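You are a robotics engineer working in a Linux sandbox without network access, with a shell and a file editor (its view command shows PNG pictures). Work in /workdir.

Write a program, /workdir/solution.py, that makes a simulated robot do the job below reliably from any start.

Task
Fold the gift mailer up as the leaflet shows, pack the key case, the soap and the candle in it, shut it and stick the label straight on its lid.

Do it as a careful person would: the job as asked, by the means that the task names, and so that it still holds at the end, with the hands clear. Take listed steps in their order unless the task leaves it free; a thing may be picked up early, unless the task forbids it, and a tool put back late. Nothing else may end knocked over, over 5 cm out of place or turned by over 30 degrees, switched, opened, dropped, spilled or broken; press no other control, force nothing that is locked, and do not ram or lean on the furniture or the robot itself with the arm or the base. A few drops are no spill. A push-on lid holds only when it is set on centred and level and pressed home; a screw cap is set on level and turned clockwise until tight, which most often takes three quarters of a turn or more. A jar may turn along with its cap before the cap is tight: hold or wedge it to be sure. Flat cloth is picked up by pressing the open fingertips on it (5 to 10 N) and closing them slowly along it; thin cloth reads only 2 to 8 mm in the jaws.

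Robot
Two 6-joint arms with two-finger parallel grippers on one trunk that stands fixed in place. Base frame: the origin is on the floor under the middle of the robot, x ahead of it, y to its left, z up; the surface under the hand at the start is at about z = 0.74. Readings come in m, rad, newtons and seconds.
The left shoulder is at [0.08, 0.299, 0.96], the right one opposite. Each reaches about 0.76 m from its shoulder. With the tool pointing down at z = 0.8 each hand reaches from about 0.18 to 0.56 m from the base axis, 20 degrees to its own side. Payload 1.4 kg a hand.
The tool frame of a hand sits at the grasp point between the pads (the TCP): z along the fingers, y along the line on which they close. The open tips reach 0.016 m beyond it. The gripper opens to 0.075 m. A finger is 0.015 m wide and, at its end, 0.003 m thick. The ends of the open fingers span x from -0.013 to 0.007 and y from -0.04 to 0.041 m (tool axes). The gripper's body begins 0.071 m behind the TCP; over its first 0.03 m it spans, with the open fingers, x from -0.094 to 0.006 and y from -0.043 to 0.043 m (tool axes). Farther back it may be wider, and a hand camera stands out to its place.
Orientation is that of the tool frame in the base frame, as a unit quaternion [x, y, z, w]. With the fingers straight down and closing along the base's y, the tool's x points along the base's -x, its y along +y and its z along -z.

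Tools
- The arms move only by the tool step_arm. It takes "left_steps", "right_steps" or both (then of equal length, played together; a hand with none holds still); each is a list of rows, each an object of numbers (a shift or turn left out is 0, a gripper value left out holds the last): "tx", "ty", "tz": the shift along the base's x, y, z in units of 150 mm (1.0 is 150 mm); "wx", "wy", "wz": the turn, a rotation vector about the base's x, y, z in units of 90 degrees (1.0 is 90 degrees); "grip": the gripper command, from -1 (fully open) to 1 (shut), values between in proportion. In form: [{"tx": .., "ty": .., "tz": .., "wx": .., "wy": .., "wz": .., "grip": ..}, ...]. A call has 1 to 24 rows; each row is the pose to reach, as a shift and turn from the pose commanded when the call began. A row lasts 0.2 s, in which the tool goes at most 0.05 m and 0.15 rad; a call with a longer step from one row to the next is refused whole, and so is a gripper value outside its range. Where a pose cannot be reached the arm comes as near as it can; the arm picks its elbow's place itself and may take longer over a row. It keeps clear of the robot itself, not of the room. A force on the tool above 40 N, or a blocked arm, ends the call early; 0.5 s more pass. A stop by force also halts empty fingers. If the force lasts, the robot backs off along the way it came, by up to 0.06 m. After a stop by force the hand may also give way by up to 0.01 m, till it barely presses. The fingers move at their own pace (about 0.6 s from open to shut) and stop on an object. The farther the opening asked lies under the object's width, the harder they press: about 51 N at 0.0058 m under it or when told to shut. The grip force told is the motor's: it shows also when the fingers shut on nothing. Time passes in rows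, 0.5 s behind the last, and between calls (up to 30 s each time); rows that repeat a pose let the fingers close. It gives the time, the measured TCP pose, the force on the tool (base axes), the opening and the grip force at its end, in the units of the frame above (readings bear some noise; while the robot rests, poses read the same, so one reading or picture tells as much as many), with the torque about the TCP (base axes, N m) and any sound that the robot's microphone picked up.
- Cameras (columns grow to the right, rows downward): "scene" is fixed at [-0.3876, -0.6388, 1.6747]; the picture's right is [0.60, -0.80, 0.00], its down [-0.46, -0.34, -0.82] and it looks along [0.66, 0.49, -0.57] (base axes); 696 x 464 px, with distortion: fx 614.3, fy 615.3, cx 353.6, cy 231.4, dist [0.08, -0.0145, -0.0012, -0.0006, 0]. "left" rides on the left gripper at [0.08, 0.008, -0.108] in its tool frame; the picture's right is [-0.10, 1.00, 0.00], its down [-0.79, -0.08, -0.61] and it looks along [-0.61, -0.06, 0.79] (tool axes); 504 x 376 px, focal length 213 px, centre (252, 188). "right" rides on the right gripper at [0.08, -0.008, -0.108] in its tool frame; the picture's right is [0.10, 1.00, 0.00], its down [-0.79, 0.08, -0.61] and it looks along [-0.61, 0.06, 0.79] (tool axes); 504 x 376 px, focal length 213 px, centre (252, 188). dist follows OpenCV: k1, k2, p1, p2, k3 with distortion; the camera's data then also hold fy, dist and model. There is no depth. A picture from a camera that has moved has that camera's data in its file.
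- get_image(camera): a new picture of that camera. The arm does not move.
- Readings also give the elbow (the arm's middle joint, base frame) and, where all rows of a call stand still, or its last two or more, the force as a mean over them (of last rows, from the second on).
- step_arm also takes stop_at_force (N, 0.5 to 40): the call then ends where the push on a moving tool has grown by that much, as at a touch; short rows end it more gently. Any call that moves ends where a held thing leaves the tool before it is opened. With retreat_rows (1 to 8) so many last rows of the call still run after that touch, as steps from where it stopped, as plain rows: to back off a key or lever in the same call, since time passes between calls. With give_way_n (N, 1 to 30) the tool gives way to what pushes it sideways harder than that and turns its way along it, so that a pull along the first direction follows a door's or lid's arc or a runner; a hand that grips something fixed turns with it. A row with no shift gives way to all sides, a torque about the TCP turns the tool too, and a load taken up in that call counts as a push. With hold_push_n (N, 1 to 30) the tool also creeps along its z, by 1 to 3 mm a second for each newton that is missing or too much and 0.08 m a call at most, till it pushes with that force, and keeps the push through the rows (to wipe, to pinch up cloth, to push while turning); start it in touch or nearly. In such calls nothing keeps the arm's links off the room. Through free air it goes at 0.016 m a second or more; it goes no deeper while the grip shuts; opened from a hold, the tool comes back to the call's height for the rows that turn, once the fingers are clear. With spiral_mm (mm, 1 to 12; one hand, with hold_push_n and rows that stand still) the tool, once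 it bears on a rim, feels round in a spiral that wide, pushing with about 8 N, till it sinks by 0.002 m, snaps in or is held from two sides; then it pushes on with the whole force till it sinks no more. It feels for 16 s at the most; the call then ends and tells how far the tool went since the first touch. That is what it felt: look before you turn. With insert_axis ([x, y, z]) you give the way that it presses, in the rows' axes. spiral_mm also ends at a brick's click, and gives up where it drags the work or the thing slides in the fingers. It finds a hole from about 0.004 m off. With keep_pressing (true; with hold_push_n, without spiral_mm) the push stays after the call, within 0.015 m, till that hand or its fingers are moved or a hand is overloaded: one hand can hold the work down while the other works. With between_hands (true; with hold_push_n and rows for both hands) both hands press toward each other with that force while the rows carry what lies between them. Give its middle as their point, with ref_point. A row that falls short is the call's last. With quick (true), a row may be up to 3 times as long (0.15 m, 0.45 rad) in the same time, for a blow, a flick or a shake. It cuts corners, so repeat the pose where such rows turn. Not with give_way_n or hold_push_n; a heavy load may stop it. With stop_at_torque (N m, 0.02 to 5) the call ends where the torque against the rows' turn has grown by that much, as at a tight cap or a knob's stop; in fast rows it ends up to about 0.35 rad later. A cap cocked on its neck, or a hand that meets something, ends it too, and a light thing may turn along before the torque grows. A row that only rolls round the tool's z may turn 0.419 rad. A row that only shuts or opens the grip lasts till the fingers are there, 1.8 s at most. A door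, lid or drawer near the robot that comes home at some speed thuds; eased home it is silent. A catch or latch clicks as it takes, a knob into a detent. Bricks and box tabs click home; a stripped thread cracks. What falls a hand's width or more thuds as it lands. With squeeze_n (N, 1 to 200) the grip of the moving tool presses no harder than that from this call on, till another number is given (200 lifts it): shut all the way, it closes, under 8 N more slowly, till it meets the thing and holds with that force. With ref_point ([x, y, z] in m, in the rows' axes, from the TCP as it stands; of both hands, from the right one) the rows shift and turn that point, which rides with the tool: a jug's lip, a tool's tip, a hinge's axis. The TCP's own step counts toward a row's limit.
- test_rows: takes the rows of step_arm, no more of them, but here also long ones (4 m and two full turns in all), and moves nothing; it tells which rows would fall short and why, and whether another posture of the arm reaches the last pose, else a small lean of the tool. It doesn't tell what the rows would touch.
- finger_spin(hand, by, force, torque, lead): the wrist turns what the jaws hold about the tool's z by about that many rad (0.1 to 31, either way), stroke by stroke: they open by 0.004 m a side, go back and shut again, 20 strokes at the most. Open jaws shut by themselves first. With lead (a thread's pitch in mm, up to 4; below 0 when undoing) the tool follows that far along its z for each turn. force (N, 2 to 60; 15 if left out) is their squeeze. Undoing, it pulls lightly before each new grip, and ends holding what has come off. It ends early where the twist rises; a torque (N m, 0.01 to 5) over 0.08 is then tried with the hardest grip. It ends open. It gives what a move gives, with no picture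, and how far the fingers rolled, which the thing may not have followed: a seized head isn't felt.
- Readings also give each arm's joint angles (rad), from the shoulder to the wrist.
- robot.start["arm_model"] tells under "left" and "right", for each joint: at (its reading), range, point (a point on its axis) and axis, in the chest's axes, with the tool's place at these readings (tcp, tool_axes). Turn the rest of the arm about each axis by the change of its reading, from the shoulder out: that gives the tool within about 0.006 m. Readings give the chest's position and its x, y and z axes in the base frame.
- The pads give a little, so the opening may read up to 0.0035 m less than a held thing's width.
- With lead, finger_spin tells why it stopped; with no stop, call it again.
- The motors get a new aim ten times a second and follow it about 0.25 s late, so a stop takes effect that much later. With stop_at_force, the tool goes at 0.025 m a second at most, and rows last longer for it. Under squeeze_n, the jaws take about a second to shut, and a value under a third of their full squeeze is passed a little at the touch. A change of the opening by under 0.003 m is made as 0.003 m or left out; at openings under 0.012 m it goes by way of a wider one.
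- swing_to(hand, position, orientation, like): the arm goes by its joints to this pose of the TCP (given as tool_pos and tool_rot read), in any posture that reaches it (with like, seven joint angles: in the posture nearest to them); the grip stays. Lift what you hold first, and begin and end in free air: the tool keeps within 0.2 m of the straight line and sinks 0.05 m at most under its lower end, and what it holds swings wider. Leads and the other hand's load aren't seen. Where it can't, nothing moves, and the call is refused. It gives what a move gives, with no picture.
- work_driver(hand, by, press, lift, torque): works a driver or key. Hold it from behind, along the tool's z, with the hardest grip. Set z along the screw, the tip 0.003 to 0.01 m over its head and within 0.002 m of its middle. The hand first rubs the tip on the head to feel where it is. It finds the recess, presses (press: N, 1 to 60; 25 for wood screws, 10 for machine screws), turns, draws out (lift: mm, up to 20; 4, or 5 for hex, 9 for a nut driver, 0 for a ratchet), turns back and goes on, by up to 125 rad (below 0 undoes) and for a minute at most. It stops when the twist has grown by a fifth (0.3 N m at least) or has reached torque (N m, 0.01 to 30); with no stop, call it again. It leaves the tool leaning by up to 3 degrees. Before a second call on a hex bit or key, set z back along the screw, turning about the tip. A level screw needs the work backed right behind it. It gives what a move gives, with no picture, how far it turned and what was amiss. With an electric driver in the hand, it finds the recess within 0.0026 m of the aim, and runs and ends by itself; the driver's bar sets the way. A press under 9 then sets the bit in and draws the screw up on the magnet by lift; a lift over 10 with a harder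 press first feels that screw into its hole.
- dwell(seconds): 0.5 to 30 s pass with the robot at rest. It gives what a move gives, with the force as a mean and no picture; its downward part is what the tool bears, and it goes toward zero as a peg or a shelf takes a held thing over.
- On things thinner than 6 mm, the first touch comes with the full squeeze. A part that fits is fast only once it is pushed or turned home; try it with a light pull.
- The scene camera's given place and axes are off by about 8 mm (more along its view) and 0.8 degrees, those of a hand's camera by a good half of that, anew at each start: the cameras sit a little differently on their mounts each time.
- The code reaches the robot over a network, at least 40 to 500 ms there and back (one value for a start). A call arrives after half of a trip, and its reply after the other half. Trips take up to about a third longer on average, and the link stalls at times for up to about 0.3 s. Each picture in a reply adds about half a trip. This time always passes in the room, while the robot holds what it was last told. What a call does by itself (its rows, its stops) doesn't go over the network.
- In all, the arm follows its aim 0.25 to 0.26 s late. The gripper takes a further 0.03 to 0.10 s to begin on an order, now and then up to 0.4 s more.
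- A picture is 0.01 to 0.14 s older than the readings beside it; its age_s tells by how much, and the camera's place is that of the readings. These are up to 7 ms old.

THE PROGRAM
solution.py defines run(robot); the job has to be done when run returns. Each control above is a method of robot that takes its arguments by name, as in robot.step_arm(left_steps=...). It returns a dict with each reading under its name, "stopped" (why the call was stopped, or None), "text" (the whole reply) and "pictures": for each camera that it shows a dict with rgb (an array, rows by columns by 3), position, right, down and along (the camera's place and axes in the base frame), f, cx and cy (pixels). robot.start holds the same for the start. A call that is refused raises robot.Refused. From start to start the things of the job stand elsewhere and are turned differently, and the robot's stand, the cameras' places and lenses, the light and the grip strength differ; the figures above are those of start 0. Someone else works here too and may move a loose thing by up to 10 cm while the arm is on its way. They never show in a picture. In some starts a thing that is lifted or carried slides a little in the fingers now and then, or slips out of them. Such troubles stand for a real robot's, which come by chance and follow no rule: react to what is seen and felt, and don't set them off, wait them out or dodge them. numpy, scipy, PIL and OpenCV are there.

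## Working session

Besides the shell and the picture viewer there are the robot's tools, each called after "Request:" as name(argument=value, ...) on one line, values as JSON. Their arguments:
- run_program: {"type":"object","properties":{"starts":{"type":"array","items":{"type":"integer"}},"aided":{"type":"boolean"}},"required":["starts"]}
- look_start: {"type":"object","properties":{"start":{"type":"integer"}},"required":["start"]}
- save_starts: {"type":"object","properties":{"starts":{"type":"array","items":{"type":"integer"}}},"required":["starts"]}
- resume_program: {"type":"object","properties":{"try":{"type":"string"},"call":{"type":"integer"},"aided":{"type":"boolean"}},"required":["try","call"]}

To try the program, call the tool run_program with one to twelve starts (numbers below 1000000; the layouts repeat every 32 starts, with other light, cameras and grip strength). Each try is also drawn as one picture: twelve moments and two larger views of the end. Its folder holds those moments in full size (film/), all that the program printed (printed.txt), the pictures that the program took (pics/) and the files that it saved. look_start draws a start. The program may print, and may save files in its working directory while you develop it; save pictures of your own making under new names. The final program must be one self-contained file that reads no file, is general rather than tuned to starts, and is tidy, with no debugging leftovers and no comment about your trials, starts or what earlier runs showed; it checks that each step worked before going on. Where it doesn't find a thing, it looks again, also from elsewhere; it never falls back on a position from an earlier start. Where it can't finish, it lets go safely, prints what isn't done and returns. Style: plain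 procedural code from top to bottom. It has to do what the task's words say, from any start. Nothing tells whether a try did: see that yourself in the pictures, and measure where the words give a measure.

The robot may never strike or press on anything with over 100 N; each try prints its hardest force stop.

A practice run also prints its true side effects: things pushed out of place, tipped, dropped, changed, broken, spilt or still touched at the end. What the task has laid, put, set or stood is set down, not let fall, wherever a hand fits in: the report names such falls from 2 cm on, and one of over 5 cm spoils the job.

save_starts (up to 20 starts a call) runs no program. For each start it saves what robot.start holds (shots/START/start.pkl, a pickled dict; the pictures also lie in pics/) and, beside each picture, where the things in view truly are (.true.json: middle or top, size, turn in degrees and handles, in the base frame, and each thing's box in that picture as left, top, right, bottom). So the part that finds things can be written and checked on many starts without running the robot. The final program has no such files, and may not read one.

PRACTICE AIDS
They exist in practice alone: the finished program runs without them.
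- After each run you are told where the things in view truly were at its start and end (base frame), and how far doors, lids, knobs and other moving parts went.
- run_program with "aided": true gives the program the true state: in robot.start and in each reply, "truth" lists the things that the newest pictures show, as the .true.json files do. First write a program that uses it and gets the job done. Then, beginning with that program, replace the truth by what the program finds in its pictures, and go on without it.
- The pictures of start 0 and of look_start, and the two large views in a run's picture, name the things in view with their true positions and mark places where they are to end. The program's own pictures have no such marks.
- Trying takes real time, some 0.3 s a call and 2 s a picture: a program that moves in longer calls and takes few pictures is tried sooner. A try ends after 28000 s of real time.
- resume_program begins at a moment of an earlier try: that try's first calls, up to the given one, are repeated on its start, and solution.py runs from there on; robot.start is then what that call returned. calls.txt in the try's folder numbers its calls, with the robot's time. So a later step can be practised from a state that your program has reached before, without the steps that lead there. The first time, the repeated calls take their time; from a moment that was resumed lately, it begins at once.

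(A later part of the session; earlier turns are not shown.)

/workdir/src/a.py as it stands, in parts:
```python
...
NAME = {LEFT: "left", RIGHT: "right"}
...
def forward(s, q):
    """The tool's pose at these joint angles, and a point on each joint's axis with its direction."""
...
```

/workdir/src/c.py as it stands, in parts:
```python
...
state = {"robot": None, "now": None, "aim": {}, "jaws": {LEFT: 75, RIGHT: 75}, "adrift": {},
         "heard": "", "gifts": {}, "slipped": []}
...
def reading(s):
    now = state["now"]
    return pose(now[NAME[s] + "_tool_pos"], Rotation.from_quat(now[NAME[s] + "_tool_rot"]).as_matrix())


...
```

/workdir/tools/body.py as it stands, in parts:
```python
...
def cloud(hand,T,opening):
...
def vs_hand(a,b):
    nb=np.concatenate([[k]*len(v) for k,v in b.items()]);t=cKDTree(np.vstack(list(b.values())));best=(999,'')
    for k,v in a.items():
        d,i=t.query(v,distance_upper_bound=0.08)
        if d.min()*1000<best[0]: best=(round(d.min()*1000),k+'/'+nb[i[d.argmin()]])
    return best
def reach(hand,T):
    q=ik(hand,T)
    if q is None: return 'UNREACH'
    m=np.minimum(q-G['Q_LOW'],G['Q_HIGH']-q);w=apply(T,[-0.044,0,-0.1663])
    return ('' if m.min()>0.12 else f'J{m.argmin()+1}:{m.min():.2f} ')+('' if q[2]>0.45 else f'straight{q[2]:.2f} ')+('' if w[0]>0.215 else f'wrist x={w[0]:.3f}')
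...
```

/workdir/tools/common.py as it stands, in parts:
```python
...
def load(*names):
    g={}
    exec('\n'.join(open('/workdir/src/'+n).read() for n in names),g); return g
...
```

```bash
cd /workdir && rm -rf tmp/src062 && cp -r src tmp/src062 && cat tools/tb.py tools/tr.py tools/pics.py tools/ck.py && sed -n 1,200p tools/body.py && tail -12 runs/062_start8/calls.txt | cut -c1-250
```

```text
# tb.py RUN mark from to panel... : angles, and tips in the TRUE box frame at each call (arm errors as believed at the mark)
import sys; sys.path.insert(0,'/workdir/tools')
from common import *
g=load('a.py','b.py','c.py','d.py','dev.py');np.set_printoptions(precision=0);globals().update({k:v for k,v in g.items() if not k.startswith('__')})
L,M,n0=pickle.load(open(glob.glob(f'/workdir/runs/{sys.argv[1]}*')[0]+'/log.pkl','rb'))
by={ab(n):n for n in TN};by['lid']='lid';by['li']='left inner'
a,b_=int(sys.argv[3]),int(sys.argv[4])
snaps=[(i+1+n0,e[3][2]) for i,e in enumerate(L) if e[3]]
st,b,d=M[sys.argv[2]][1] if sys.argv[2] in M else min(snaps,key=lambda k:abs(k[0]-a))[1]
belief.update(b);DEV.update(d);B=box()
for i in range(max(n0+1,a-8),b_+1):
    r=L[i-1-n0][1];DEV['truth']=r.get('truth',DEV.get('truth',[]));T,F=true_state();B=B if T is None else T
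    if i<a or L[i-1-n0][0]=='get_image': continue
    state['now']=r
    print(i,L[i-1-n0][0][:2],'%.3f %.3f %.0f|%.0f %.0f %.0f'%(*B[:2,3],1000*(B[2,3]-TABLE),yaw_of(B),*np.degrees(np.arcsin(B[2,1::-1]))),'?'*(T is None),*[f"{k}={F.get(by[k],0):.0f}"+'?'*(by[k] not in DEV['fresh']) for k in sys.argv[5:]],
      *[f"{NAME[s][0].upper()}{1000*apply(inv(B),tip(where(s)))}{opening(s):.0f}" for s in NAME if NAME[s]+'_tool_pos' in r])
# tr.py RUN mark from to panel... : true panel centres and tips in the frame of the box believed at that mark
import sys; sys.path.insert(0,'/workdir/tools')
from common import *
g=load('a.py','b.py','c.py','d.py','dev.py');np.set_printoptions(precision=0);globals().update({k:v for k,v in g.items() if not k.startswith('__')})
L,M,n0=pickle.load(open(glob.glob(f'/workdir/runs/{sys.argv[1]}*')[0]+'/log.pkl','rb'))
st,b,d=M[sys.argv[2]][1];belief.update(b);B=box();by={ab(n) if n!='base' else 'B':n for n in TN};by['lid']='lid';by['li']='left inner'
for i in range(int(sys.argv[3]),int(sys.argv[4])+1):
    r=L[i-1-n0][1];state['now']=r;t={k['name']:k for k in r.get('truth',[])};o=''
    for a in sys.argv[5:]:
        k=t.get('gift mailer'+TN[by[a]]) if a in by else next((v for n,v in t.items() if n.startswith(a)),None)
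        o+=f' {a}:'+(str(1000*apply(inv(B)@d['D'],k['centre']))+str(k.get('now','')) if k else '?')
    print(i,L[i-1-n0][0][:4],o,*[f"{NAME[s][0].upper()}{1000*apply(inv(B),tip(where(s)))}" for s in NAME if NAME[s]+'_tool_pos' in r])
import sys,pickle,cv2,glob
sys.path.insert(0,'/workdir/tools')
from mont import mont
# usage: pics.py RUN cols scale [crop x0,y0,x1,y1|-] idx...   (idx into the run's pictures, or cN = call number; none = all)
L,M,n0=pickle.load(open(glob.glob(f'/workdir/runs/{sys.argv[1]}*')[0]+'/log.pkl','rb'));cols=int(sys.argv[2]);sc=float(sys.argv[3]);crop=sys.argv[4]
ims=[];by={}
for i,e in enumerate(L):
    if e[0]=='get_image':
        im=cv2.convertScaleAbs(e[1]['pictures'][e[2]]['rgb'][...,::-1],alpha=1.3).copy();x0=y0=0
        if crop!='-': x0,y0,x1,y1=map(int,crop.split(','));im=im[y0:y1,x0:x1]
        elif e[2]=='scene' and len([k for k in L if k[2] in('left','right')]): x0,y0=96,44;im=im[44:420,96:600]
        im=cv2.resize(im,None,fx=sc,fy=sc,interpolation=cv2.INTER_CUBIC if sc>1 else cv2.INTER_AREA)
        if e[3] and e[3][0]:
            for p,f,fr in zip(*e[3][0][:3]): cv2.circle(im,(int((p[0]-x0+.5)*8*sc-4),int((p[1]-y0+.5)*8*sc-4)),6,(0,255,0) if f else (0,0,255) if fr else (255,0,255),-1,cv2.LINE_AA,3)
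        cv2.putText(im,f'{len(ims)}:{n0+i+1} {e[2][0]}'+(' %.2f'%e[3][1] if e[3] else ''),(3,12),0,0.45,(0,255,255),1);by['c%d'%(n0+i+1)]=im;ims.append(im)
print(len(ims),'pictures')
if sys.argv[5:]: ims=[by[k] if k[0]=='c' else ims[int(k)] for k in sys.argv[5:]]
cv2.imwrite('/workdir/tmp/m.png',mont(ims,cols))
import sys,pickle,base64,zlib,glob
run=glob.glob(f'/workdir/runs/{sys.argv[1]}*')[0];L,M,_=pickle.load(open(run+'/log.pkl','rb'))
open('/workdir/src/saved.py','w').write('SAVED = %r\n'%base64.b64encode(zlib.compress(pickle.dumps(M[sys.argv[2]]))).decode());print(run.split('/')[-1],'call',M[sys.argv[2]][0])
import sys; sys.path.insert(0,'/workdir/tools')
from common import *
from scipy.spatial import ConvexHull, cKDTree
G=load('a.py','b.py','c.py'); globals().update({k:v for k,v in G.items() if not k.startswith('__')}); ik=inverse
def boxp(x,y,z): return np.array([(a,b,c) for a in x for b in y for c in z],float)
def cyl(a,b,r,n=12):
    a,b=np.array(a,float),np.array(b,float);d=(b-a)/np.linalg.norm(b-a);u=np.cross(d,[.3,.5,.8]);u/=np.linalg.norm(u);v=np.cross(d,u)
    return np.array([p+r*(np.cos(t)*u+np.sin(t)*v) for p in(a,b) for t in np.arange(n)*2*np.pi/n])
def hand_parts(opening):
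    o=opening*500;P={}
    sec=[(16,-5,6,2.5,2.5),(3.5,-19,7,3,4),(-18,-36,6.5,4,10),(-32,-60,6,5,16),(-42,-94,6,6,19),(-58,-94,6,8,22)]
    for s in(1,-1):
        for i,(a,b) in enumerate(zip(sec,sec[1:])):
            P[f'finger{s}_{i}']=np.array([p for z,x0,x1,t0,t1 in(a,b) for p in((x0,s*o,z),(x1,s*o,z),(x0,s*(o+t0),z),(x1,s*(o+t1),z))])
    P['rail']=boxp((-94,6),(-43,43),(-58,-90));P['motor']=cyl((-44,0,-90),(-44,0,-145),29)
    P['wrist']=cyl((-44,0,-145),(-44,0,-195),30)
    P['stalk']=cyl((-20,0,-120),(85,0,-121),6);P['camera']=boxp((76,100),(-16,16),(-104,-130))
    return {k:v/1000 for k,v in P.items()}
def arm_parts(hand,T,opening):
    P={k:apply(T,v) for k,v in hand_parts(opening).items()}
    q=ik(hand,T)
    if q is not None:
        _,J,A=forward(hand,q);w=apply(T,[-0.044,0,-0.1663])
        a5=A[4]*-hand;P['j5']=cyl(w+a5*0.03,w+a5*0.09,0.033);P['j4']=cyl(J[3]-A[3]*0.035,J[3]+A[3]*0.035,0.032);P['l4']=cyl(J[3],w+a5*0.05,0.024)
        up=np.cross(J[3]-J[2],A[3]);P['fore']=cyl(J[2]+(J[3]-J[2])*0.2+0.045*up/np.linalg.norm(up),J[3],0.03);P['upper']=cyl(J[1],J[2],0.034)
    return P
def draw(im,p,C,parts,col=(0,255,255),sc=1):
    for v in parts.values():
        if (apply(inv(C),v)[:,2]<0.02).any(): continue
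        uv=G['project'](p,C,v)*sc+(sc-1)/2
        cv2.polylines(im,[cv2.convexHull((uv*8).astype(np.int32))],True,col,1,cv2.LINE_AA,3)
def surface(v,step):
    H=ConvexHull(v,qhull_options='QJ');out=[]
    for a,b,c in v[H.simplices]:
        n=int(max(np.linalg.norm(b-a),np.linalg.norm(c-a))/step)+1
        i,j=np.meshgrid(np.arange(n+1),np.arange(n+1));k=i+j<=n
        out.append(a+np.outer(i[k]/n,b-a)+np.outer(j[k]/n,c-a))
    out=np.vstack(out);return out[np.unique(np.round(out/step*1.3).astype(int),axis=0,return_index=True)[1]]
_c={};TILT=[np.eye(4)]
def cloud(hand,T,opening):
    key=round(opening,3)
    if key not in _c:
        _c[key]={}
        for k,v in hand_parts(opening).items():
            n={'finger1':'f+','finger-1':'f-'}.get(k.split('_')[0],k)
            if k.endswith('_0'): n='tip'+n[1]
            _c[key][n]=np.vstack([_c[key].get(n,np.zeros((0,3))),surface(v,0.0015 if k.endswith('_0') else 0.003 if n[0]=='f' else 0.006)])
    out={k:apply(T,v) for k,v in _c[key].items()}
    for k,v in arm_parts(hand,T,opening).items():
        if k in('j5','j4','l4','fore'):
            a,b=v[:12],v[12:];out[k]=np.vstack([a+(b-a)*t for t in np.linspace(0,1,int(np.linalg.norm(b[0]-a[0])/0.01)+2)]+[a*0.5+a.mean(0)*0.5,b*0.5+b.mean(0)*0.5])
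    return out
def poly_dist(xy,poly):
    a=np.array(poly)/1000;d=np.roll(a,-1,0)-a;r=xy[:,None]-a
    t=np.clip((r*d).sum(2)/(d*d).sum(1),0,1);D=np.linalg.norm(r-t[...,None]*d,axis=2).min(1)
    return np.where((d[:,0]*r[...,1]-d[:,1]*r[...,0]>=0).all(1),0,D)
def vs_box(cl,folds,limit=8):
    B=box();out={}
    names=np.concatenate([[k]*len(v) for k,v in cl.items()]);pts=np.vstack(list(cl.values()))
    for n,T in G['panel_poses'](folds).items():
        v=apply(inv(B@T),pts);k=np.abs(v[:,2]-0.0014)<limit/1000+0.002
        if not k.any(): continue
        d=np.hypot(poly_dist(v[k,:2],G['PANELS'][n][2]),np.maximum(0,np.abs(v[k,2]-0.0014)-0.0013))*1000
        for part in set(names[k][d<limit]): out[f'{part}/{n}']=round(float(d[names[k]==part].min()),0)
    for k,v in cl.items():
        z=(v[:,2].min()-0.74)*1000
        if z<limit and not k.startswith('tip') and not(k[0]=='f' and k[1] in'+-' and z>2): out[k+'/table']=round(z)
    return out
def vs_hand(a,b):
    nb=np.concatenate([[k]*len(v) for k,v in b.items()]);t=cKDTree(np.vstack(list(b.values())));best=(999,'')
    for k,v in a.items():
        d,i=t.query(v,distance_upper_bound=0.08)
        if d.min()*1000<best[0]: best=(round(d.min()*1000),k+'/'+nb[i[d.argmin()]])
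    return best
def reach(hand,T):
    q=ik(hand,T)
    if q is None: return 'UNREACH'
    m=np.minimum(q-G['Q_LOW'],G['Q_HIGH']-q);w=apply(T,[-0.044,0,-0.1663])
    return ('' if m.min()>0.12 else f'J{m.argmin()+1}:{m.min():.2f} ')+('' if q[2]>0.45 else f'straight{q[2]:.2f} ')+('' if w[0]>0.215 else f'wrist x={w[0]:.3f}')
def setbox(B): belief['x'][:48]=0; expect_box(B,1,1,False)
def rep(tag,folds,*hs,limit=6):
    cl=[cloud(s,T,o/1000) for s,T,o in hs];out=f'{tag}:'
    for (s,T,o),c in zip(hs,cl): out+=f' {NAME[s][0].upper()}[{reach(s,T)} '+' '.join(f'{k}={d:.0f}' for k,d in sorted(vs_box(c,folds,limit).items()))+']'
    if len(cl)==2: out+=' gap %s %s'%vs_hand(*cl)
    print(out)
def sk(folds,*hs,views=((0,-89),(-90,0),(180,0)),S=1.1,w=520,h=400,c=None):
    B=box();ims=[];c=B[:3,3]+[0,0,0.1] if c is None else c
    for az,el in views:
        f=np.array([np.cos(np.radians(el))*np.cos(np.radians(az)),np.cos(np.radians(el))*np.sin(np.radians(az)),np.sin(np.radians(el))]);r=unit(np.cross(f,[0,0,1]));d=np.cross(f,r)
        U=lambda v:(np.c_[(v-c)@r,(v-c)@d]*1000*S+[w/2,h/2]);items=[]
        for n,T in panel_poses(folds).items():
            v=apply(B@T,np.c_[np.array(PANELS[n][2])/1000,np.full(len(PANELS[n][2]),0.0014)]);items.append((v,(190,190,90)))
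        for s,T,o in hs: items+=[(k,(150,150,255) if s<0 else (150,230,150)) for k in arm_parts(s,T,o/1000).values()]
        im=np.full((h,w,3),255,'u1')
        if el==0: y=int(U(np.array([[0,0,.74]]))[0,1]);cv2.line(im,(0,y),(w,y),(0,120,200))
        for v,col in sorted(items,key=lambda k:-(k[0]@f).mean()):
            H=cv2.convexHull((U(v)*8).astype(np.int32));o=im.copy();cv2.fillPoly(o,[H],col,cv2.LINE_AA,3);im=cv2.addWeighted(o,.6,im,.4,0);cv2.polylines(im,[H],True,(60,60,60),1,cv2.LINE_AA,3)
        ims.append(im)
    return ims
def lowest(s,T,o=0): return min(v[:,2].min() for k,v in arm_parts(s,T,o/1000).items())*1000-740
74 139.9 s step_arm
75 145.4 s step_arm
76 150.8 s step_arm
77 156.2 s step_arm
78 157.6 s step_arm
79 158.6 s step_arm
80 159.5 s step_arm
81 160.3 s step_arm
82 162.0 s swing_to
83 163.8 s step_arm
84 168.6 s step_arm
85 169.6 s swing_to
```

View /workdir/runs/062_start25/film.png

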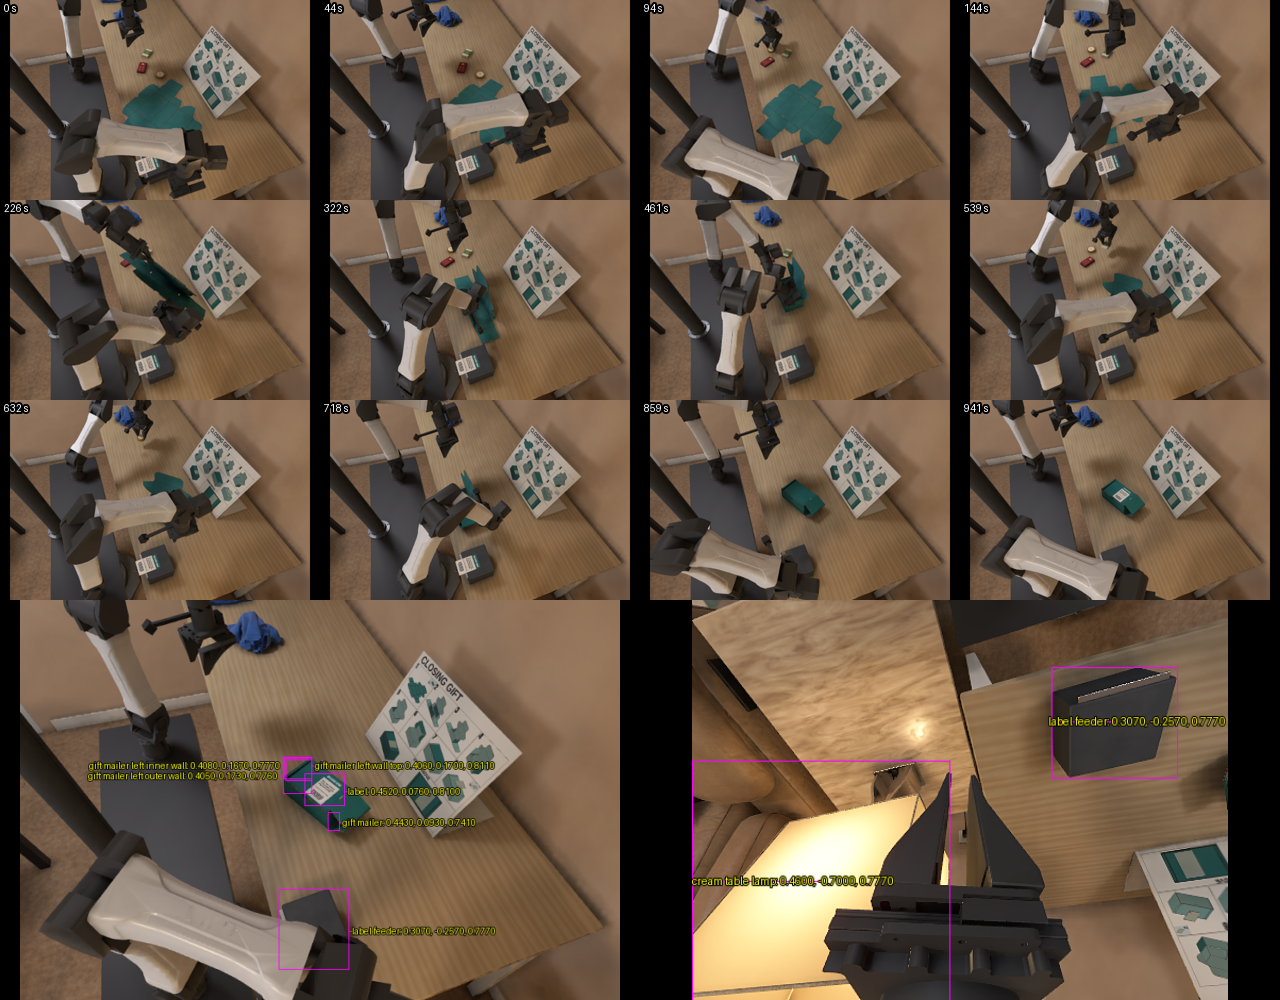

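```bash
cd /workdir && python3 tools/tb.py 062_start25 rolled 205 252 fr ro rt ri && python3 - <<'EOF'
import pickle
L,M,n0=pickle.load(open('/workdir/runs/062_start25/log.pkl','rb'))
for i in (229,241,242,243):
    print(i,L[i-1][0],L[i-1][1]['text'][:700],'\n')
EOF
```

```text
205 st 0.386 0.130 0|-86 0 -0  fr=87 ro=32 rt=8 ri=8 L[-48. -56.  49.]3 R[184.  -5.  70.]0
206 st 0.386 0.129 1|-86 1 -0  fr=87 ro=32 rt=8 ri=8 L[-48. -56.  48.]3 R[183.  -4.  69.]0
207 st 0.386 0.129 1|-86 1 -0  fr=87 ro=70 rt=6 ri=5 L[-49. -56.  48.]3 R[141.  -3.  80.]55
208 st 0.387 0.130 0|-85 0 -0  fr=87 ro=91 rt=48 ri=11 L[-49. -56.  48.]3 R[71. -2. 73.]61
209 st 0.387 0.130 0|-85 0 0  fr=86 ro=91 rt=97 ri=12 L[-48. -56.  48.]3 R[59. -3. 52.]61
210 st 0.388 0.130 -0|-85 -0 0  fr=86 ro=90 rt=99 ri=57 L[-48. -56.  48.]3 R[77. 15. 28.]31
211 st 0.389 0.131 -0|-84 0 0  fr=86 ro=90 rt=70 ri=105 L[-49. -56.  48.]3 R[85. 15. 28.]13
212 st 0.389 0.131 -0|-84 0 0  fr=86 ro=90 rt=70 ri=105 L[-49. -56.  48.]3 R[85. 16. 28.]13
213 st 0.389 0.131 -0|-84 0 0  fr=86 ro=90 rt=70 ri=106 L[-49. -56.  48.]3 R[85. 16. 26.]13
214 st 0.389 0.131 -0|-84 0 0  fr=86 ro=90 rt=69 ri=106 L[-49. -56.  48.]3 R[85. 17. 24.]13
215 st 0.389 0.130 -0|-84 0 0  fr=86 ro=90 rt=69 ri=106 L[-49. -56.  48.]3 R[85. 17. 22.]13
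216 st 0.389 0.130 -0|-84 0 0  fr=86 ro=90 rt=69 ri=106 L[-49. -56.  48.]3 R[86. 17. 21.]13
217 st 0.389 0.130 -0|-84 -0 0  fr=86 ro=90 rt=70 ri=106 L[-49. -56.  48.]3 R[86. 17. 21.]13
218 st 0.389 0.130 0|-85 0 -0  fr=86 ro=90 rt=70 ri=110 L[-48. -56.  48.]3 R[85. 16. 26.]9
219 st 0.389 0.130 -0|-85 0 0  fr=86 ro=90 rt=70 ri=110 L[-48. -56.  48.]3 R[86. 16. 24.]9
220 st 0.389 0.130 -0|-85 0 0  fr=86 ro=90 rt=70 ri=110 L[-48. -56.  48.]3 R[87. 16. 24.]9
221 st 0.389 0.130 -0|-85 0 0  fr=86 ro=90 rt=70 ri=110 L[-48. -56.  48.]3 R[87. 17. 23.]9
222 st 0.389 0.130 -0|-85 -0 0  fr=86 ro=90 rt=70 ri=110 L[-48. -56.  48.]3 R[88. 17. 22.]9
223 st 0.389 0.129 0|-85 0 0  fr=86 ro=90 rt=71 ri=110 L[-48. -56.  48.]3 R[86. 17. 26.]9
224 st 0.389 0.129 -0|-85 -0 0  fr=86 ro=90 rt=70 ri=110 L[-48. -56.  48.]3 R[86. 17. 24.]9
225 st 0.389 0.129 -0|-85 -0 0  fr=86 ro=90 rt=71 ri=110 L[-48. -56.  48.]3 R[86. 17. 24.]9
226 st 0.389 0.129 -0|-85 -0 0  fr=86 ro=90 rt=71 ri=109 L[-48. -56.  48.]3 R[87. 17. 23.]9
227 st 0.390 0.129 -0|-85 -0 0  fr=86 ro=90 rt=71 ri=109 L[-49. -56.  48.]3 R[87. 17. 22.]9
228 st 0.391 0.130 -0|-85 -0 0  fr=86 ro=90 rt=71 ri=109 L[-48. -56.  48.]3 R[88. 18. 22.]9
229 st 0.391 0.129 0|-85 -0 0  fr=86 ro=90 rt=75 ri=104 L[-48. -57.  48.]3 R[86. 19. 25.]28
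230 st 0.391 0.129 3|-85 3 0  fr=89 ro=90 rt=81 ri=98 L[-48. -54.  48.]3 R[79. -8. 73.]28
231 st 0.390 0.129 0|-85 -0 0  fr=86 ro=90 rt=80 ri=101 L[-48. -56.  48.]3 R[ 84. -11.  70.]8
232 st 0.390 0.129 1|-85 1 0  fr=88 ro=90 rt=80 ri=101 L[-48. -55.  48.]3 R[ 84. -10.  71.]8
233 st 0.390 0.128 3|-85 3 0  fr=89 ro=90 rt=79 ri=101 L[-48. -54.  48.]3 R[85. -9. 72.]8
234 st 0.390 0.128 3|-85 3 0  fr=89 ro=90 rt=79 ri=101 L[-48. -54.  48.]3 R[ 85. -10.  71.]8
235 st 0.390 0.128 2|-85 2 0  fr=88 ro=90 rt=79 ri=101 L[-48. -55.  48.]3 R[ 85. -11.  71.]8
236 st 0.390 0.128 1|-86 1 0  fr=86 ro=90 rt=79 ri=102 L[-48. -56.  48.]3 R[ 85. -10.  70.]8
237 st 0.390 0.128 -0|-85 -0 0  fr=86 ro=90 rt=79 ri=102 L[-49. -56.  48.]3 R[ 85. -11.  70.]8
238 st 0.390 0.128 -0|-85 -0 0  fr=86 ro=90 rt=79 ri=101 L[-49. -56.  48.]3 R[ 86. -10.  69.]8
239 st 0.390 0.128 -0|-85 -0 0  fr=86 ro=90 rt=79 ri=101 L[-49. -56.  48.]3 R[86. -9. 69.]8
240 st 0.390 0.128 -0|-85 -0 0  fr=86 ro=90 rt=79 ri=101 L[-49. -56.  48.]3 R[87. -9. 68.]8
241 st 0.389 0.121 8|-86 4 3  fr=89 ro=90 rt=74 ri=107 L[-49. -53.  48.]3 R[84. -9. 73.]8
242 st 0.390 0.116 9|-87 4 4  fr=89 ro=90? rt=30 ri=68 L[-50. -53.  49.]3 R[189. -10. 132.]0
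243 st 0.390 0.117 8|-87 4 4  fr=89 ro=90? rt=30? ri=68? L[-50. -53.  49.]3 R[236. -21. 178.]0
246 dw 0.390 0.117 8|-87 4 3  fr=89 ro=90? rt=30? ri=68? L[-50. -53.  49.]3 R[236. -21. 180.]0
247 st 0.426 -0.002 7|-43 3 3  fr=88 ro=90? rt=30? ri=68? L[-49. -53.  50.]3 R[  42. -107.  198.]0
248 st 0.426 -0.002 7|-43 3 3  fr=88 ro=90? rt=30? ri=68? L[-49. -53.  50.]3 R[ 127. -196.  198.]0
251 st 0.423 -0.003 -0|-43 0 0  fr=88 ro=90? rt=30? ri=68? L[-48. -53.  52.]22 R[ 119. -204.  201.]0
252 st 0.423 -0.003 -0|-43 0 0  fr=88 ro=90? rt=30? ri=68? L[-90. -57. 222.]22 R[ 118. -204.  201.]0
229 step_arm time: 490.8
left_tool_pos: [0.3354, 0.1808, 0.7997]
left_tool_rot: [0.674, 0.644, -0.211, 0.294]
left_wrist_force: [-0.2, 3.0, 7.0]
left_mean force: [-1.05, 2.36, 8.11]
left_moment: [0.12, -0.01, 0.18]
left_opening: 0.0026
left_grip_force: 56.7
left_joint angles: [0.159, 0.225, 0.0, 2.463, 0.19, 0.869, -1.361]
left_elbow: [0.1379, 0.2881, 1.217]
right_tool_pos: [0.4044, 0.0576, 0.7863]
right_tool_rot: [-0.036, 0.903, 0.01, 0.427]
right_wrist_force: [0.2, 0.1, 1.3]
right_mean force: [-0.64, -0.54, 1.34]
right_moment: [0.01, 0.0, 0.01]
right_opening: 0.0278
right_grip_force: 0.1
right_joint angles: [0.965, 0.738, 0.0, 1.813, -0.056, 2.224, 0.66]
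right_elbow: [0.1729, -0.137, 1.155]
right hand  

241 step_arm time: 505.6
left_tool_pos: [0.3341, 0.1768, 0.8014]
left_tool_rot: [0.675, 0.637, -0.221, 0.3]
left_wrist_force: [-1.1, 0.8, 3.5]
left_moment: [-0.39, 0.0, 0.03]
left_opening: 0.0026
left_grip_force: 56.9
left_joint angles: [0.159, 0.225, 0.0, 2.464, 0.192, 0.845, -1.37]
left_elbow: [0.138, 0.2869, 1.217]
right_tool_pos: [0.3717, 0.0523, 0.845]
right_tool_rot: [-0.044, 0.946, 0.0, 0.322]
right_wrist_force: [-0.1, -1.5, -5.0]
right_moment: [0.03, -0.13, 0.0]
right_opening: 0.0083
right_grip_force: 56.8
right_joint angles: [0.962, 0.599, 0.0, 1.651, 0.454, 2.075, 0.754]
right_elbow: [0.1572, -0.1619, 1.178]
right joints allow a turn about the tool's z of: [1.222, -2.967]
chest position: [-0.00 

242 step_arm time: 507.9
left_tool_pos: [0.3359, 0.175, 0.8019]
left_tool_rot: [0.679, 0.631, -0.218, 0.306]
left_wrist_force: [-0.7, 0.1, 2.0]
left_moment: [0.12, 0.03, 0.01]
left_opening: 0.0026
left_grip_force: 56.3
left_joint angles: [0.162, 0.227, 0.0, 2.464, 0.18, 0.84, -1.377]
left_elbow: [0.138, 0.2869, 1.217]
right_tool_pos: [0.3796, -0.0563, 0.9111]
right_tool_rot: [-0.021, 0.984, 0.047, 0.171]
right_wrist_force: [0.2, 0.2, -0.1]
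right_moment: [0.04, 0.0, -0.01]
right_opening: 0.0
right_grip_force: 38.9
right_joint angles: [0.642, 0.351, 0.0, 1.684, 0.77, 1.693, 0.579]
right_elbow: [0.149, -0.2341, 1.2082]
right joints allow a turn about the tool's z of: [1.396, -2.793]
chest position: [-0.0002 

243 step_arm time: 509.4
left_tool_pos: [0.3359, 0.175, 0.8019]
left_tool_rot: [0.679, 0.631, -0.218, 0.306]
left_wrist_force: [-1.1, 0.5, 1.5]
left_moment: [0.07, -0.01, -0.05]
left_opening: 0.0026
left_grip_force: 56.6
left_joint angles: [0.162, 0.227, 0.0, 2.464, 0.18, 0.841, -1.377]
left_elbow: [0.138, 0.2869, 1.217]
right_tool_pos: [0.3712, -0.1049, 0.956]
right_tool_rot: [-0.004, 0.99, 0.083, 0.111]
right_wrist_force: [-0.8, -0.4, -2.2]
right_moment: [0.0, -0.04, -0.04]
right_opening: 0.0
right_grip_force: 40.0
right_joint angles: [0.485, 0.258, 0.0, 1.625, 0.984, 1.529, 0.483]
right_elbow: [0.1371, -0.259, 1.215]
right joints allow a turn about the tool's z of: [1.571, -2.618]
chest position: [-0. 
```

```bash
cd /workdir && cat tools/common.py && python3 - <<'EOF'
import sys; sys.path.insert(0,'/workdir/tools')
from body import *
np.set_printoptions(precision=3,suppress=True,linewidth=200)
for run,cs in (('062_start8',(77,78,79,80,81)),('062_start16',(92,93,94,95))):
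    L,M,n0=pickle.load(open(f'/workdir/runs/{run}/log.pkl','rb'))
    for i in cs:
        r=L[i-1][1];state['now']=r
        if 'left_tool_pos' not in r: continue
        T={s:reading(s) for s in NAME}
        print(run,i,L[i-1][0],vs_hand(*[cloud(s,T[s],0.0) for s in NAME]))
        for s in NAME:
            q=ik(s,T[s]);_,J,A=forward(s,q);print('   ',NAME[s],'tcp',T[s][:3,3],'z',T[s][:3,2],'x',T[s][:3,0],'wrist',J[4],'j4',J[3],'elbow',J[2])
        if 'out of reach' in r['text']: print(r['text'].split('out of reach')[1][:400])
EOF
```

```text
import sys,pickle,json,glob,os
sys.path.insert(0,'/workdir/tools')
from mont import mont
def load(*names):
    g={}
    exec('\n'.join(open('/workdir/src/'+n).read() for n in names),g); return g
import numpy as np
np.set_printoptions(precision=2,suppress=True,linewidth=170)
CEN={'':(0,0),' inside':(0,4),' back wall':(0,86),' front wall':(0,-86),' lid':(0,170.3),' tuck flap':(0,251)}
for s,n in((-1,' left'),(1,' right')):
    CEN.update({n+' back ear':(107.6*s,84.6),n+' front ear':(107.6*s,-84.6),n+' inner wall':(197.85*s,0),n+' lid wing':(102.2*s,170),n+' outer wall':(122.9*s,0),n+' wall top':(160.9*s,0)})
def true_flat(things):
    A=[];B=[]
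    for t in things:
        k=t['name'][11:]
        if t['name'].startswith('gift mailer') and k in CEN: A.append(np.array(CEN[k])/1000);B.append(t.get('centre',t.get('top'))[:2])
    A=np.array(A);B=np.array(B);a=A-A.mean(0);b=B-B.mean(0)
    y=np.arctan2((a[:,0]*b[:,1]-a[:,1]*b[:,0]).sum(),(a*b).sum())
    R=np.array([[np.cos(y),-np.sin(y),0],[np.sin(y),np.cos(y),0],[0,0,1]]);M=np.eye(4);M[:3,:3]=R;M[:2,3]=B.mean(0)-R[:2,:2]@A.mean(0);M[2,3]=0.74
    return M
def start_truth(s): return json.load(open(f'/workdir/shots/{s}/pics/000_scene.true.json'))['things']
import cv2
def scatter(x,y,c=None,w=270,h=140,line=False,title=''):
    im=np.full((h,w,3),255,'u1');x=np.array(x,float);y=np.array(y,float)
    x0,x1,y0,y1=x.min(),x.max()+1e-9,y.min(),y.max()+1e-9
    X=lambda v:int(40+(v-x0)/(x1-x0)*(w-48));Y=lambda v:int(h-16-(v-y0)/(y1-y0)*(h-24))
    if x0<0<x1: cv2.line(im,(X(0),0),(X(0),h),(200,200,200))
    if y0<0<y1: cv2.line(im,(0,Y(0)),(w,Y(0)),(200,200,200))
    col={'r':(0,0,255),'b':(255,0,0),'g':(0,160,0),'k':(0,0,0)}
    for i in range(len(x)): cv2.circle(im,(X(x[i]),Y(y[i])),2,col[c[i]] if c else (0,0,0),-1)
    for t,p in((f'{y1:.2f}',(0,12)),(f'{y0:.2f}',(0,h-16)),(f'{x0:.2f}',(36,h-3)),(f'{x1:.2f}',(w-40,h-3)),(title,(w//2-30,h-3))): cv2.putText(im,t,p,0,0.35,(0,0,0))
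    cv2.rectangle(im,(0,0),(w-1,h-1),(128,128,128));return im
062_start8 77 step_arm (27, 'j5/j4')
    left tcp [0.29  0.185 0.756] z [ 0.031  0.175 -0.984] x [-0.922  0.386  0.039] wrist [0.325 0.139 0.918] j4 [0.33  0.136 0.992] elbow [0.192 0.22  1.187]
    right tcp [0.493 0.09  0.762] z [ 0.368  0.317 -0.874] x [-0.633 -0.604 -0.485] wrist [0.46  0.064 0.929] j4 [0.433 0.04  0.994] elbow [ 0.254 -0.123  1.064]
062_start8 78 step_arm (24, 'j5/j4')
    left tcp [0.283 0.17  0.757] z [ 0.008  0.182 -0.983] x [-0.897  0.435  0.074] wrist [0.321 0.121 0.917] j4 [0.327 0.117 0.991] elbow [0.193 0.209 1.183]
    right tcp [0.493 0.09  0.762] z [ 0.369  0.315 -0.875] x [-0.633 -0.604 -0.484] wrist [0.46  0.064 0.929] j4 [0.434 0.04  0.994] elbow [ 0.254 -0.123  1.064]
062_start8 79 step_arm (17, 'j5/j4')
    left tcp [0.282 0.169 0.765] z [-0.013  0.152 -0.988] x [-0.902  0.425  0.077] wrist [0.324 0.125 0.926] j4 [0.33  0.121 1.   ] elbow [0.189 0.214 1.187]
    right tcp [0.493 0.09  0.762] z [ 0.369  0.315 -0.875] x [-0.633 -0.604 -0.484] wrist [0.46  0.064 0.929] j4 [0.434 0.04  0.994] elbow [ 0.254 -0.123  1.064]
, approached as far as the arm can: row 2 (row 2: the arm would meet the other arm; short by 0.01 m and 0.0 rad)
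right_tool_pos: [0.4935, 0.0899, 0.7623]
right_tool_rot: [-0.357, 0.9, 0.081, 0.237]
right_wrist_force: [-1.4, -1.2, 5.6]
right_moment: [-0.02, 0.06, -0.04]
right_opening: 0.0
right_grip_force: 40.3
right_joint angles: [0.738, 1.166, 0.0, 0.927, 0.541, 1.585, -0.021]
right_elbow: [0.254
062_start8 80 step_arm (17, 'j5/j4')
    left tcp [0.282 0.168 0.765] z [-0.013  0.15  -0.989] x [-0.902  0.424  0.076] wrist [0.324 0.125 0.926] j4 [0.33  0.121 1.   ] elbow [0.189 0.214 1.187]
    right tcp [0.493 0.09  0.762] z [ 0.369  0.315 -0.875] x [-0.633 -0.604 -0.484] wrist [0.46  0.064 0.929] j4 [0.434 0.04  0.994] elbow [ 0.254 -0.123  1.064]
, approached as far as the arm can: row 1 (row 1: the arm would meet the other arm; short by 0.022 m and 0.0 rad)
right_tool_pos: [0.4935, 0.0899, 0.7623]
right_tool_rot: [-0.357, 0.9, 0.081, 0.237]
right_wrist_force: [-1.1, -1.8, 5.9]
right_moment: [-0.03, 0.01, -0.02]
right_opening: 0.0
right_grip_force: 40.1
right_joint angles: [0.738, 1.166, 0.0, 0.927, 0.541, 1.585, -0.021]
right_elbow: [0.25
062_start8 81 step_arm (17, 'j5/j4')
    left tcp [0.282 0.168 0.765] z [-0.013  0.15  -0.989] x [-0.902  0.424  0.076] wrist [0.324 0.125 0.926] j4 [0.33  0.121 1.   ] elbow [0.189 0.214 1.187]
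    right tcp [0.493 0.09  0.762] z [ 0.369  0.315 -0.875] x [-0.633 -0.604 -0.484] wrist [0.46  0.064 0.929] j4 [0.434 0.04  0.994] elbow [ 0.254 -0.123  1.064]
, approached as far as the arm can: row 1 (row 1: the arm would meet the other arm; short by 0.037 m and 0.087 rad)
right_tool_pos: [0.4935, 0.0899, 0.7623]
right_tool_rot: [-0.357, 0.9, 0.081, 0.237]
right_wrist_force: [-1.1, 0.3, 5.9]
right_moment: [-0.05, 0.03, -0.03]
right_opening: 0.0
right_grip_force: 40.3
right_joint angles: [0.738, 1.166, 0.0, 0.927, 0.541, 1.585, -0.021]
right_elbow: [0.2
062_start16 92 step_arm (19, 'wrist/j5')
    left tcp [0.42  0.053 0.76 ] z [ 0.03  -0.004 -1.   ] x [-0.855  0.518 -0.028] wrist [0.453 0.031 0.927] j4 [0.451 0.033 1.001] elbow [0.26  0.163 1.102]
    right tcp [ 0.333 -0.125  0.757] z [ 0.073 -0.165 -0.984] x [-0.792 -0.609  0.043] wrist [ 0.355 -0.071  0.919] j4 [ 0.358 -0.069  0.993] elbow [ 0.21  -0.183  1.162]
062_start16 93 step_arm (19, 'wrist/j5')
    left tcp [0.42  0.053 0.76 ] z [ 0.03  -0.004 -1.   ] x [-0.855  0.518 -0.028] wrist [0.453 0.031 0.927] j4 [0.451 0.033 1.001] elbow [0.26  0.163 1.102]
    right tcp [ 0.321 -0.119  0.757] z [ 0.051 -0.178 -0.983] x [-0.773 -0.63   0.074] wrist [ 0.346 -0.061  0.918] j4 [ 0.351 -0.058  0.991] elbow [ 0.207 -0.177  1.161]
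062_start16 94 step_arm (18, 'wrist/j5')
    left tcp [0.42  0.053 0.759] z [ 0.029 -0.002 -1.   ] x [-0.855  0.518 -0.025] wrist [0.453 0.031 0.927] j4 [0.451 0.032 1.001] elbow [0.26  0.163 1.101]
    right tcp [ 0.317 -0.119  0.766] z [ 0.009 -0.164 -0.986] x [-0.777 -0.622  0.096] wrist [ 0.35  -0.064  0.926] j4 [ 0.355 -0.06   0.999] elbow [ 0.207 -0.181  1.163]
, approached as far as the arm can: row 2 (row 2: the arm would meet the other arm; short by 0.011 m and 0.0 rad)
left joints allow a turn about the tool's z of: [0.0, -1.571]
right joints allow a turn about the tool's z of: [2.094, -2.094]
chest position: [-0.0, -0.0, 0.9601]
chest axes: [[1.0, 0.0, 0.0001], [0.0, 1.0, 0.0], [-0.0001, 0.0, 1.0]]
062_start16 95 step_arm (17, 'wrist/j5')
    left tcp [0.42  0.053 0.759] z [ 0.028 -0.004 -1.   ] x [-0.855  0.518 -0.026] wrist [0.453 0.031 0.927] j4 [0.451 0.032 1.001] elbow [0.26  0.163 1.101]
    right tcp [ 0.318 -0.118  0.766] z [ 0.011 -0.163 -0.987] x [-0.779 -0.62   0.094] wrist [ 0.351 -0.064  0.926] j4 [ 0.356 -0.06   1.   ] elbow [ 0.207 -0.181  1.163]
, approached as far as the arm can: row 1 (row 1: the arm would meet the other arm; short by 0.022 m and 0.0 rad)
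right joints allow a turn about the tool's z of: [2.094, -2.094]
chest position: [-0.0, -0.0, 0.9601]
chest axes: [[1.0, 0.0, 0.0001], [0.0, 1.0, 0.0], [-0.0001, 0.0, 1.0]]
```

```bash
cd /workdir && python3 - <<'EOF'
import pickle,glob,re
import numpy as np
np.set_printoptions(precision=3,suppress=True,linewidth=200)
L,M,n0=pickle.load(open('/workdir/runs/062_start25/log.pkl','rb'))
for i in range(224,233):
    r=L[i-1][1];print(i,np.array(r['right_tool_pos']),r['right_tool_rot'],r['right_wrist_force'],r['right_opening'],re.findall(r'out of reach.*',r['text']))
print(L[228][1].keys())
for d in sorted(glob.glob('/workdir/runs/0[56]*')):
    try: L,M,n0=pickle.load(open(d+'/log.pkl','rb'))
    except: continue
    for i,e in enumerate(L):
        t=e[1].get('text','')
        if 'out of reach' in t: print(d[-11:],i+1+n0,e[1].get('stopped'),re.findall(r'\w+ hand out of reach.*',t)[0][:260])
EOF
python3 tools/tb.py 062_start12 rolled 285 305 fr ro rt ri | cut -c1-120
```

```text
224 [0.4   0.057 0.786] [-0.037, 0.911, 0.016, 0.411] [-2.7, -4.7, 4.0] 0.009 []
225 [0.4   0.056 0.785] [-0.037, 0.911, 0.014, 0.411] [-2.8, -3.2, 10.3] 0.009 []
226 [0.401 0.056 0.784] [-0.038, 0.909, 0.011, 0.415] [-6.0, -4.7, 13.6] 0.009 []
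227 [0.402 0.057 0.783] [-0.037, 0.907, 0.01, 0.419] [-8.0, -6.8, 16.2] 0.009 []
228 [0.403 0.057 0.783] [-0.037, 0.905, 0.01, 0.423] [-8.0, -5.5, 19.6] 0.009 []
229 [0.404 0.058 0.786] [-0.036, 0.903, 0.01, 0.427] [0.2, 0.1, 1.3] 0.0278 ["out of reach, approached as far as the arm can: row 1 (row 1: the arm can't take that pose from this posture; short by 0.0 m and 0.052 rad)"]
230 [0.373 0.061 0.836] [-0.035, 0.914, 0.017, 0.403] [1.4, 4.2, -1.5] 0.0278 []
231 [0.376 0.057 0.832] [-0.04, 0.94, 0.007, 0.339] [-0.4, -2.2, 7.4] 0.0083 []
232 [0.376 0.057 0.834] [-0.041, 0.941, 0.005, 0.335] [-2.6, -4.8, 1.5] 0.0083 []
dict_keys(['stopped', 'text', 'time', 'left_tool_pos', 'left_tool_rot', 'left_wrist_force', 'left_mean force', 'left_moment', 'left_opening', 'left_grip_force', 'left_joint angles', 'left_elbow', 'right_tool_pos', 'right_tool_rot', 'right_wrist_force', 'right_mean force', 'right_moment', 'right_opening', 'right_grip_force', 'right_joint angles', 'right_elbow', 'right hand out of reach, approached as far as the arm can', "right joints allow a turn about the tool's z of", 'chest position', 'chest axes', 'truth', 'pictures'])
/059_start1 73 None left hand out of reach, approached as far as the arm can: row 11 (row 11: the arm would meet the robot's body; short by 0.002 m and 0.0 rad)
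/059_start1 85 None left hand out of reach, approached as far as the arm can: row 7 (row 7: the arm would meet the robot's body; short by 0.001 m and 0.0 rad)
/059_start1 97 None left hand out of reach, approached as far as the arm can: row 6 (row 6: the arm would meet the robot's body; short by 0.001 m and 0.0 rad)
/059_start1 109 None left hand out of reach, approached as far as the arm can: row 5 (row 5: the arm would meet the robot's body; short by 0.001 m and 0.0 rad)
/059_start1 121 None left hand out of reach, approached as far as the arm can: row 5 (row 5: the arm would meet the robot's body; short by 0.001 m and 0.0 rad)
/059_start1 133 None left hand out of reach, approached as far as the arm can: row 5 (row 5: the arm would meet the robot's body; short by 0.002 m and 0.0 rad)
/059_start1 145 None left hand out of reach, approached as far as the arm can: row 5 (row 5: the arm would meet the robot's body; short by 0.002 m and 0.0 rad)
/059_start1 157 None left hand out of reach, approached as far as the arm can: row 5 (row 5: the arm would meet the robot's body; short by 0.004 m and 0.017 rad)
/059_start1 169 None left hand out of reach, approached as far as the arm can: row 4 (row 4: the arm would meet the robot's body; short by 0.001 m and 0.0 rad)
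/059_start1 181 None left hand out of reach, approached as far as the arm can: row 5 (row 5: the arm would meet the robot's body; short by 0.002 m and 0.0 rad)
/059_start1 193 None left hand out of reach, approached as far as the arm can: row 4 (row 4: the arm would meet the robot's body; short by 0.001 m and 0.0 rad)
/059_start1 205 None left hand out of reach, approached as far as the arm can: row 5 (row 5: the arm would meet the robot's body; short by 0.002 m and 0.0 rad)
/059_start1 217 None left hand out of reach, approached as far as the arm can: row 5 (row 5: the arm would meet the robot's body; short by 0.002 m and 0.0 rad)
/059_start1 229 None left hand out of reach, approached as far as the arm can: row 4 (row 4: the arm would meet the robot's body; short by 0.001 m and 0.0 rad)
/059_start1 241 None left hand out of reach, approached as far as the arm can: row 5 (row 5: the arm would meet the robot's body; short by 0.002 m and 0.0 rad)
061_start12 136 None right hand out of reach, approached as far as the arm can: row 7 (row 7: the arm would meet the other arm; short by 0.009 m and 0.0 rad)
061_start12 137 None right hand out of reach, approached as far as the arm can: row 1 (row 1: the arm would meet the other arm; short by 0.015 m and 0.0 rad)
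061_start12 141 None right hand out of reach, approached as far as the arm can: row 4 (row 4: the arm can't take that pose from this posture; short by 0.024 m and 0.052 rad)
061_start12 143 None left hand out of reach, approached as far as the arm can: row 1 (row 1: the arm would meet the other arm; short by 0.014 m and 0.035 rad)
/061_start8 90 None right hand out of reach, approached as far as the arm can: row 2 (row 2: the arm would meet the other arm; short by 0.011 m and 0.0 rad)
/061_start8 94 None right hand out of reach, approached as far as the arm can: row 1 (row 1: the arm would meet the other arm; short by 0.036 m and 0.087 rad)
/061_start8 96 None left hand out of reach, approached as far as the arm can: row 2 (row 2: the arm can't take that pose from this posture; short by 0.028 m and 0.035 rad)
062_start16 94 None right hand out of reach, approached as far as the arm can: row 2 (row 2: the arm would meet the other arm; short by 0.011 m and 0.0 rad)
062_start16 95 None right hand out of reach, approached as far as the arm can: row 1 (row 1: the arm would meet the other arm; short by 0.022 m and 0.0 rad)
062_start25 229 None right hand out of reach, approached as far as the arm can: row 1 (row 1: the arm can't take that pose from this posture; short by 0.0 m and 0.052 rad)
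/062_start8 79 None left hand out of reach, approached as far as the arm can: row 2 (row 2: the arm would meet the other arm; short by 0.01 m and 0.0 rad)
/062_start8 80 None left hand out of reach, approached as far as the arm can: row 1 (row 1: the arm would meet the other arm; short by 0.022 m and 0.0 rad)
/062_start8 81 None left hand out of reach, approached as far as the arm can: row 1 (row 1: the arm would meet the other arm; short by 0.037 m and 0.087 rad)
285 st 0.392 0.078 -0|-84 0 0  fr=85 ro=90 rt=70 ri=105 L[-52. -61.  48.]3 R[82. 12. 20.]14
286 st 0.391 0.075 2|-85 3 0  fr=87 ro=90 rt=69 ri=111 L[-52. -60.  48.]3 R[82. 13. 23.]9
287 st 0.391 0.075 2|-85 3 -0  fr=87 ro=90 rt=69 ri=111 L[-52. -60.  48.]3 R[83. 13. 22.]9
288 st 0.391 0.075 1|-85 1 -0  fr=85 ro=90 rt=69 ri=111 L[-52. -61.  47.]3 R[83. 13. 22.]9
289 st 0.391 0.075 -0|-85 -0 0  fr=85 ro=90 rt=69 ri=111 L[-52. -61.  47.]3 R[83. 13. 21.]9
290 st 0.392 0.076 -0|-84 0 0  fr=85 ro=90 rt=70 ri=110 L[-52. -61.  47.]3 R[84. 13. 21.]9
291 st 0.391 0.074 0|-85 -0 1  fr=85 ro=90 rt=70 ri=110 L[-52. -61.  48.]3 R[82. 13. 24.]9
292 st 0.391 0.074 0|-85 0 0  fr=85 ro=90 rt=70 ri=110 L[-52. -61.  48.]3 R[83. 13. 22.]9
293 st 0.391 0.074 -0|-85 -0 0  fr=85 ro=90 rt=70 ri=110 L[-52. -61.  48.]3 R[82. 13. 22.]9
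294 st 0.391 0.074 -0|-84 0 0  fr=85 ro=90 rt=70 ri=110 L[-52. -61.  47.]3 R[83. 13. 21.]9
295 st 0.392 0.075 -0|-84 0 -0  fr=85 ro=90 rt=70 ri=110 L[-52. -61.  48.]3 R[83. 13. 20.]9
296 st 0.392 0.075 1|-85 2 0  fr=86 ro=90 rt=74 ri=106 L[-52. -60.  48.]3 R[82. 15. 22.]28
297 st 0.392 0.074 2|-85 2 0  fr=86 ro=90 rt=74 ri=105 L[-52. -60.  48.]3 R[79. -8. 90.]28
298 st 0.392 0.074 2|-85 2 0  fr=86 ro=90 rt=74 ri=105 L[-52. -61.  48.]3 R[ 82. -13.  78.]0
299 st 0.392 0.074 1|-85 2 -0  fr=86 ro=90 rt=79 ri=100 L[-52. -61.  48.]3 R[ 81. -13.  77.]0
300 st 0.392 0.074 1|-85 1 0  fr=85 ro=90 rt=80 ri=99 L[-52. -61.  47.]3 R[ 80. -14.  75.]0
301 st 0.392 0.074 -0|-85 -0 0  fr=85 ro=90 rt=82 ri=97 L[-52. -61.  47.]3 R[ 80. -13.  75.]0
302 st 0.392 0.074 -0|-85 -0 0  fr=85 ro=90 rt=91 ri=88 L[-52. -61.  47.]3 R[ 80. -14.  74.]0
303 st 0.392 0.074 -0|-85 -0 0  fr=85 ro=90 rt=94 ri=85 L[-52. -61.  47.]3 R[ 80. -14.  72.]0
304 st 0.392 0.074 4|-85 4 0  fr=89 ro=90 rt=94 ri=85 L[-52. -58.  48.]3 R[82. -8. 98.]0
305 st 0.392 0.074 4|-85 5 0  fr=89 ro=90? rt=94? ri=85 L[-52. -58.  48.]3 R[228. -33. 198.]0
```

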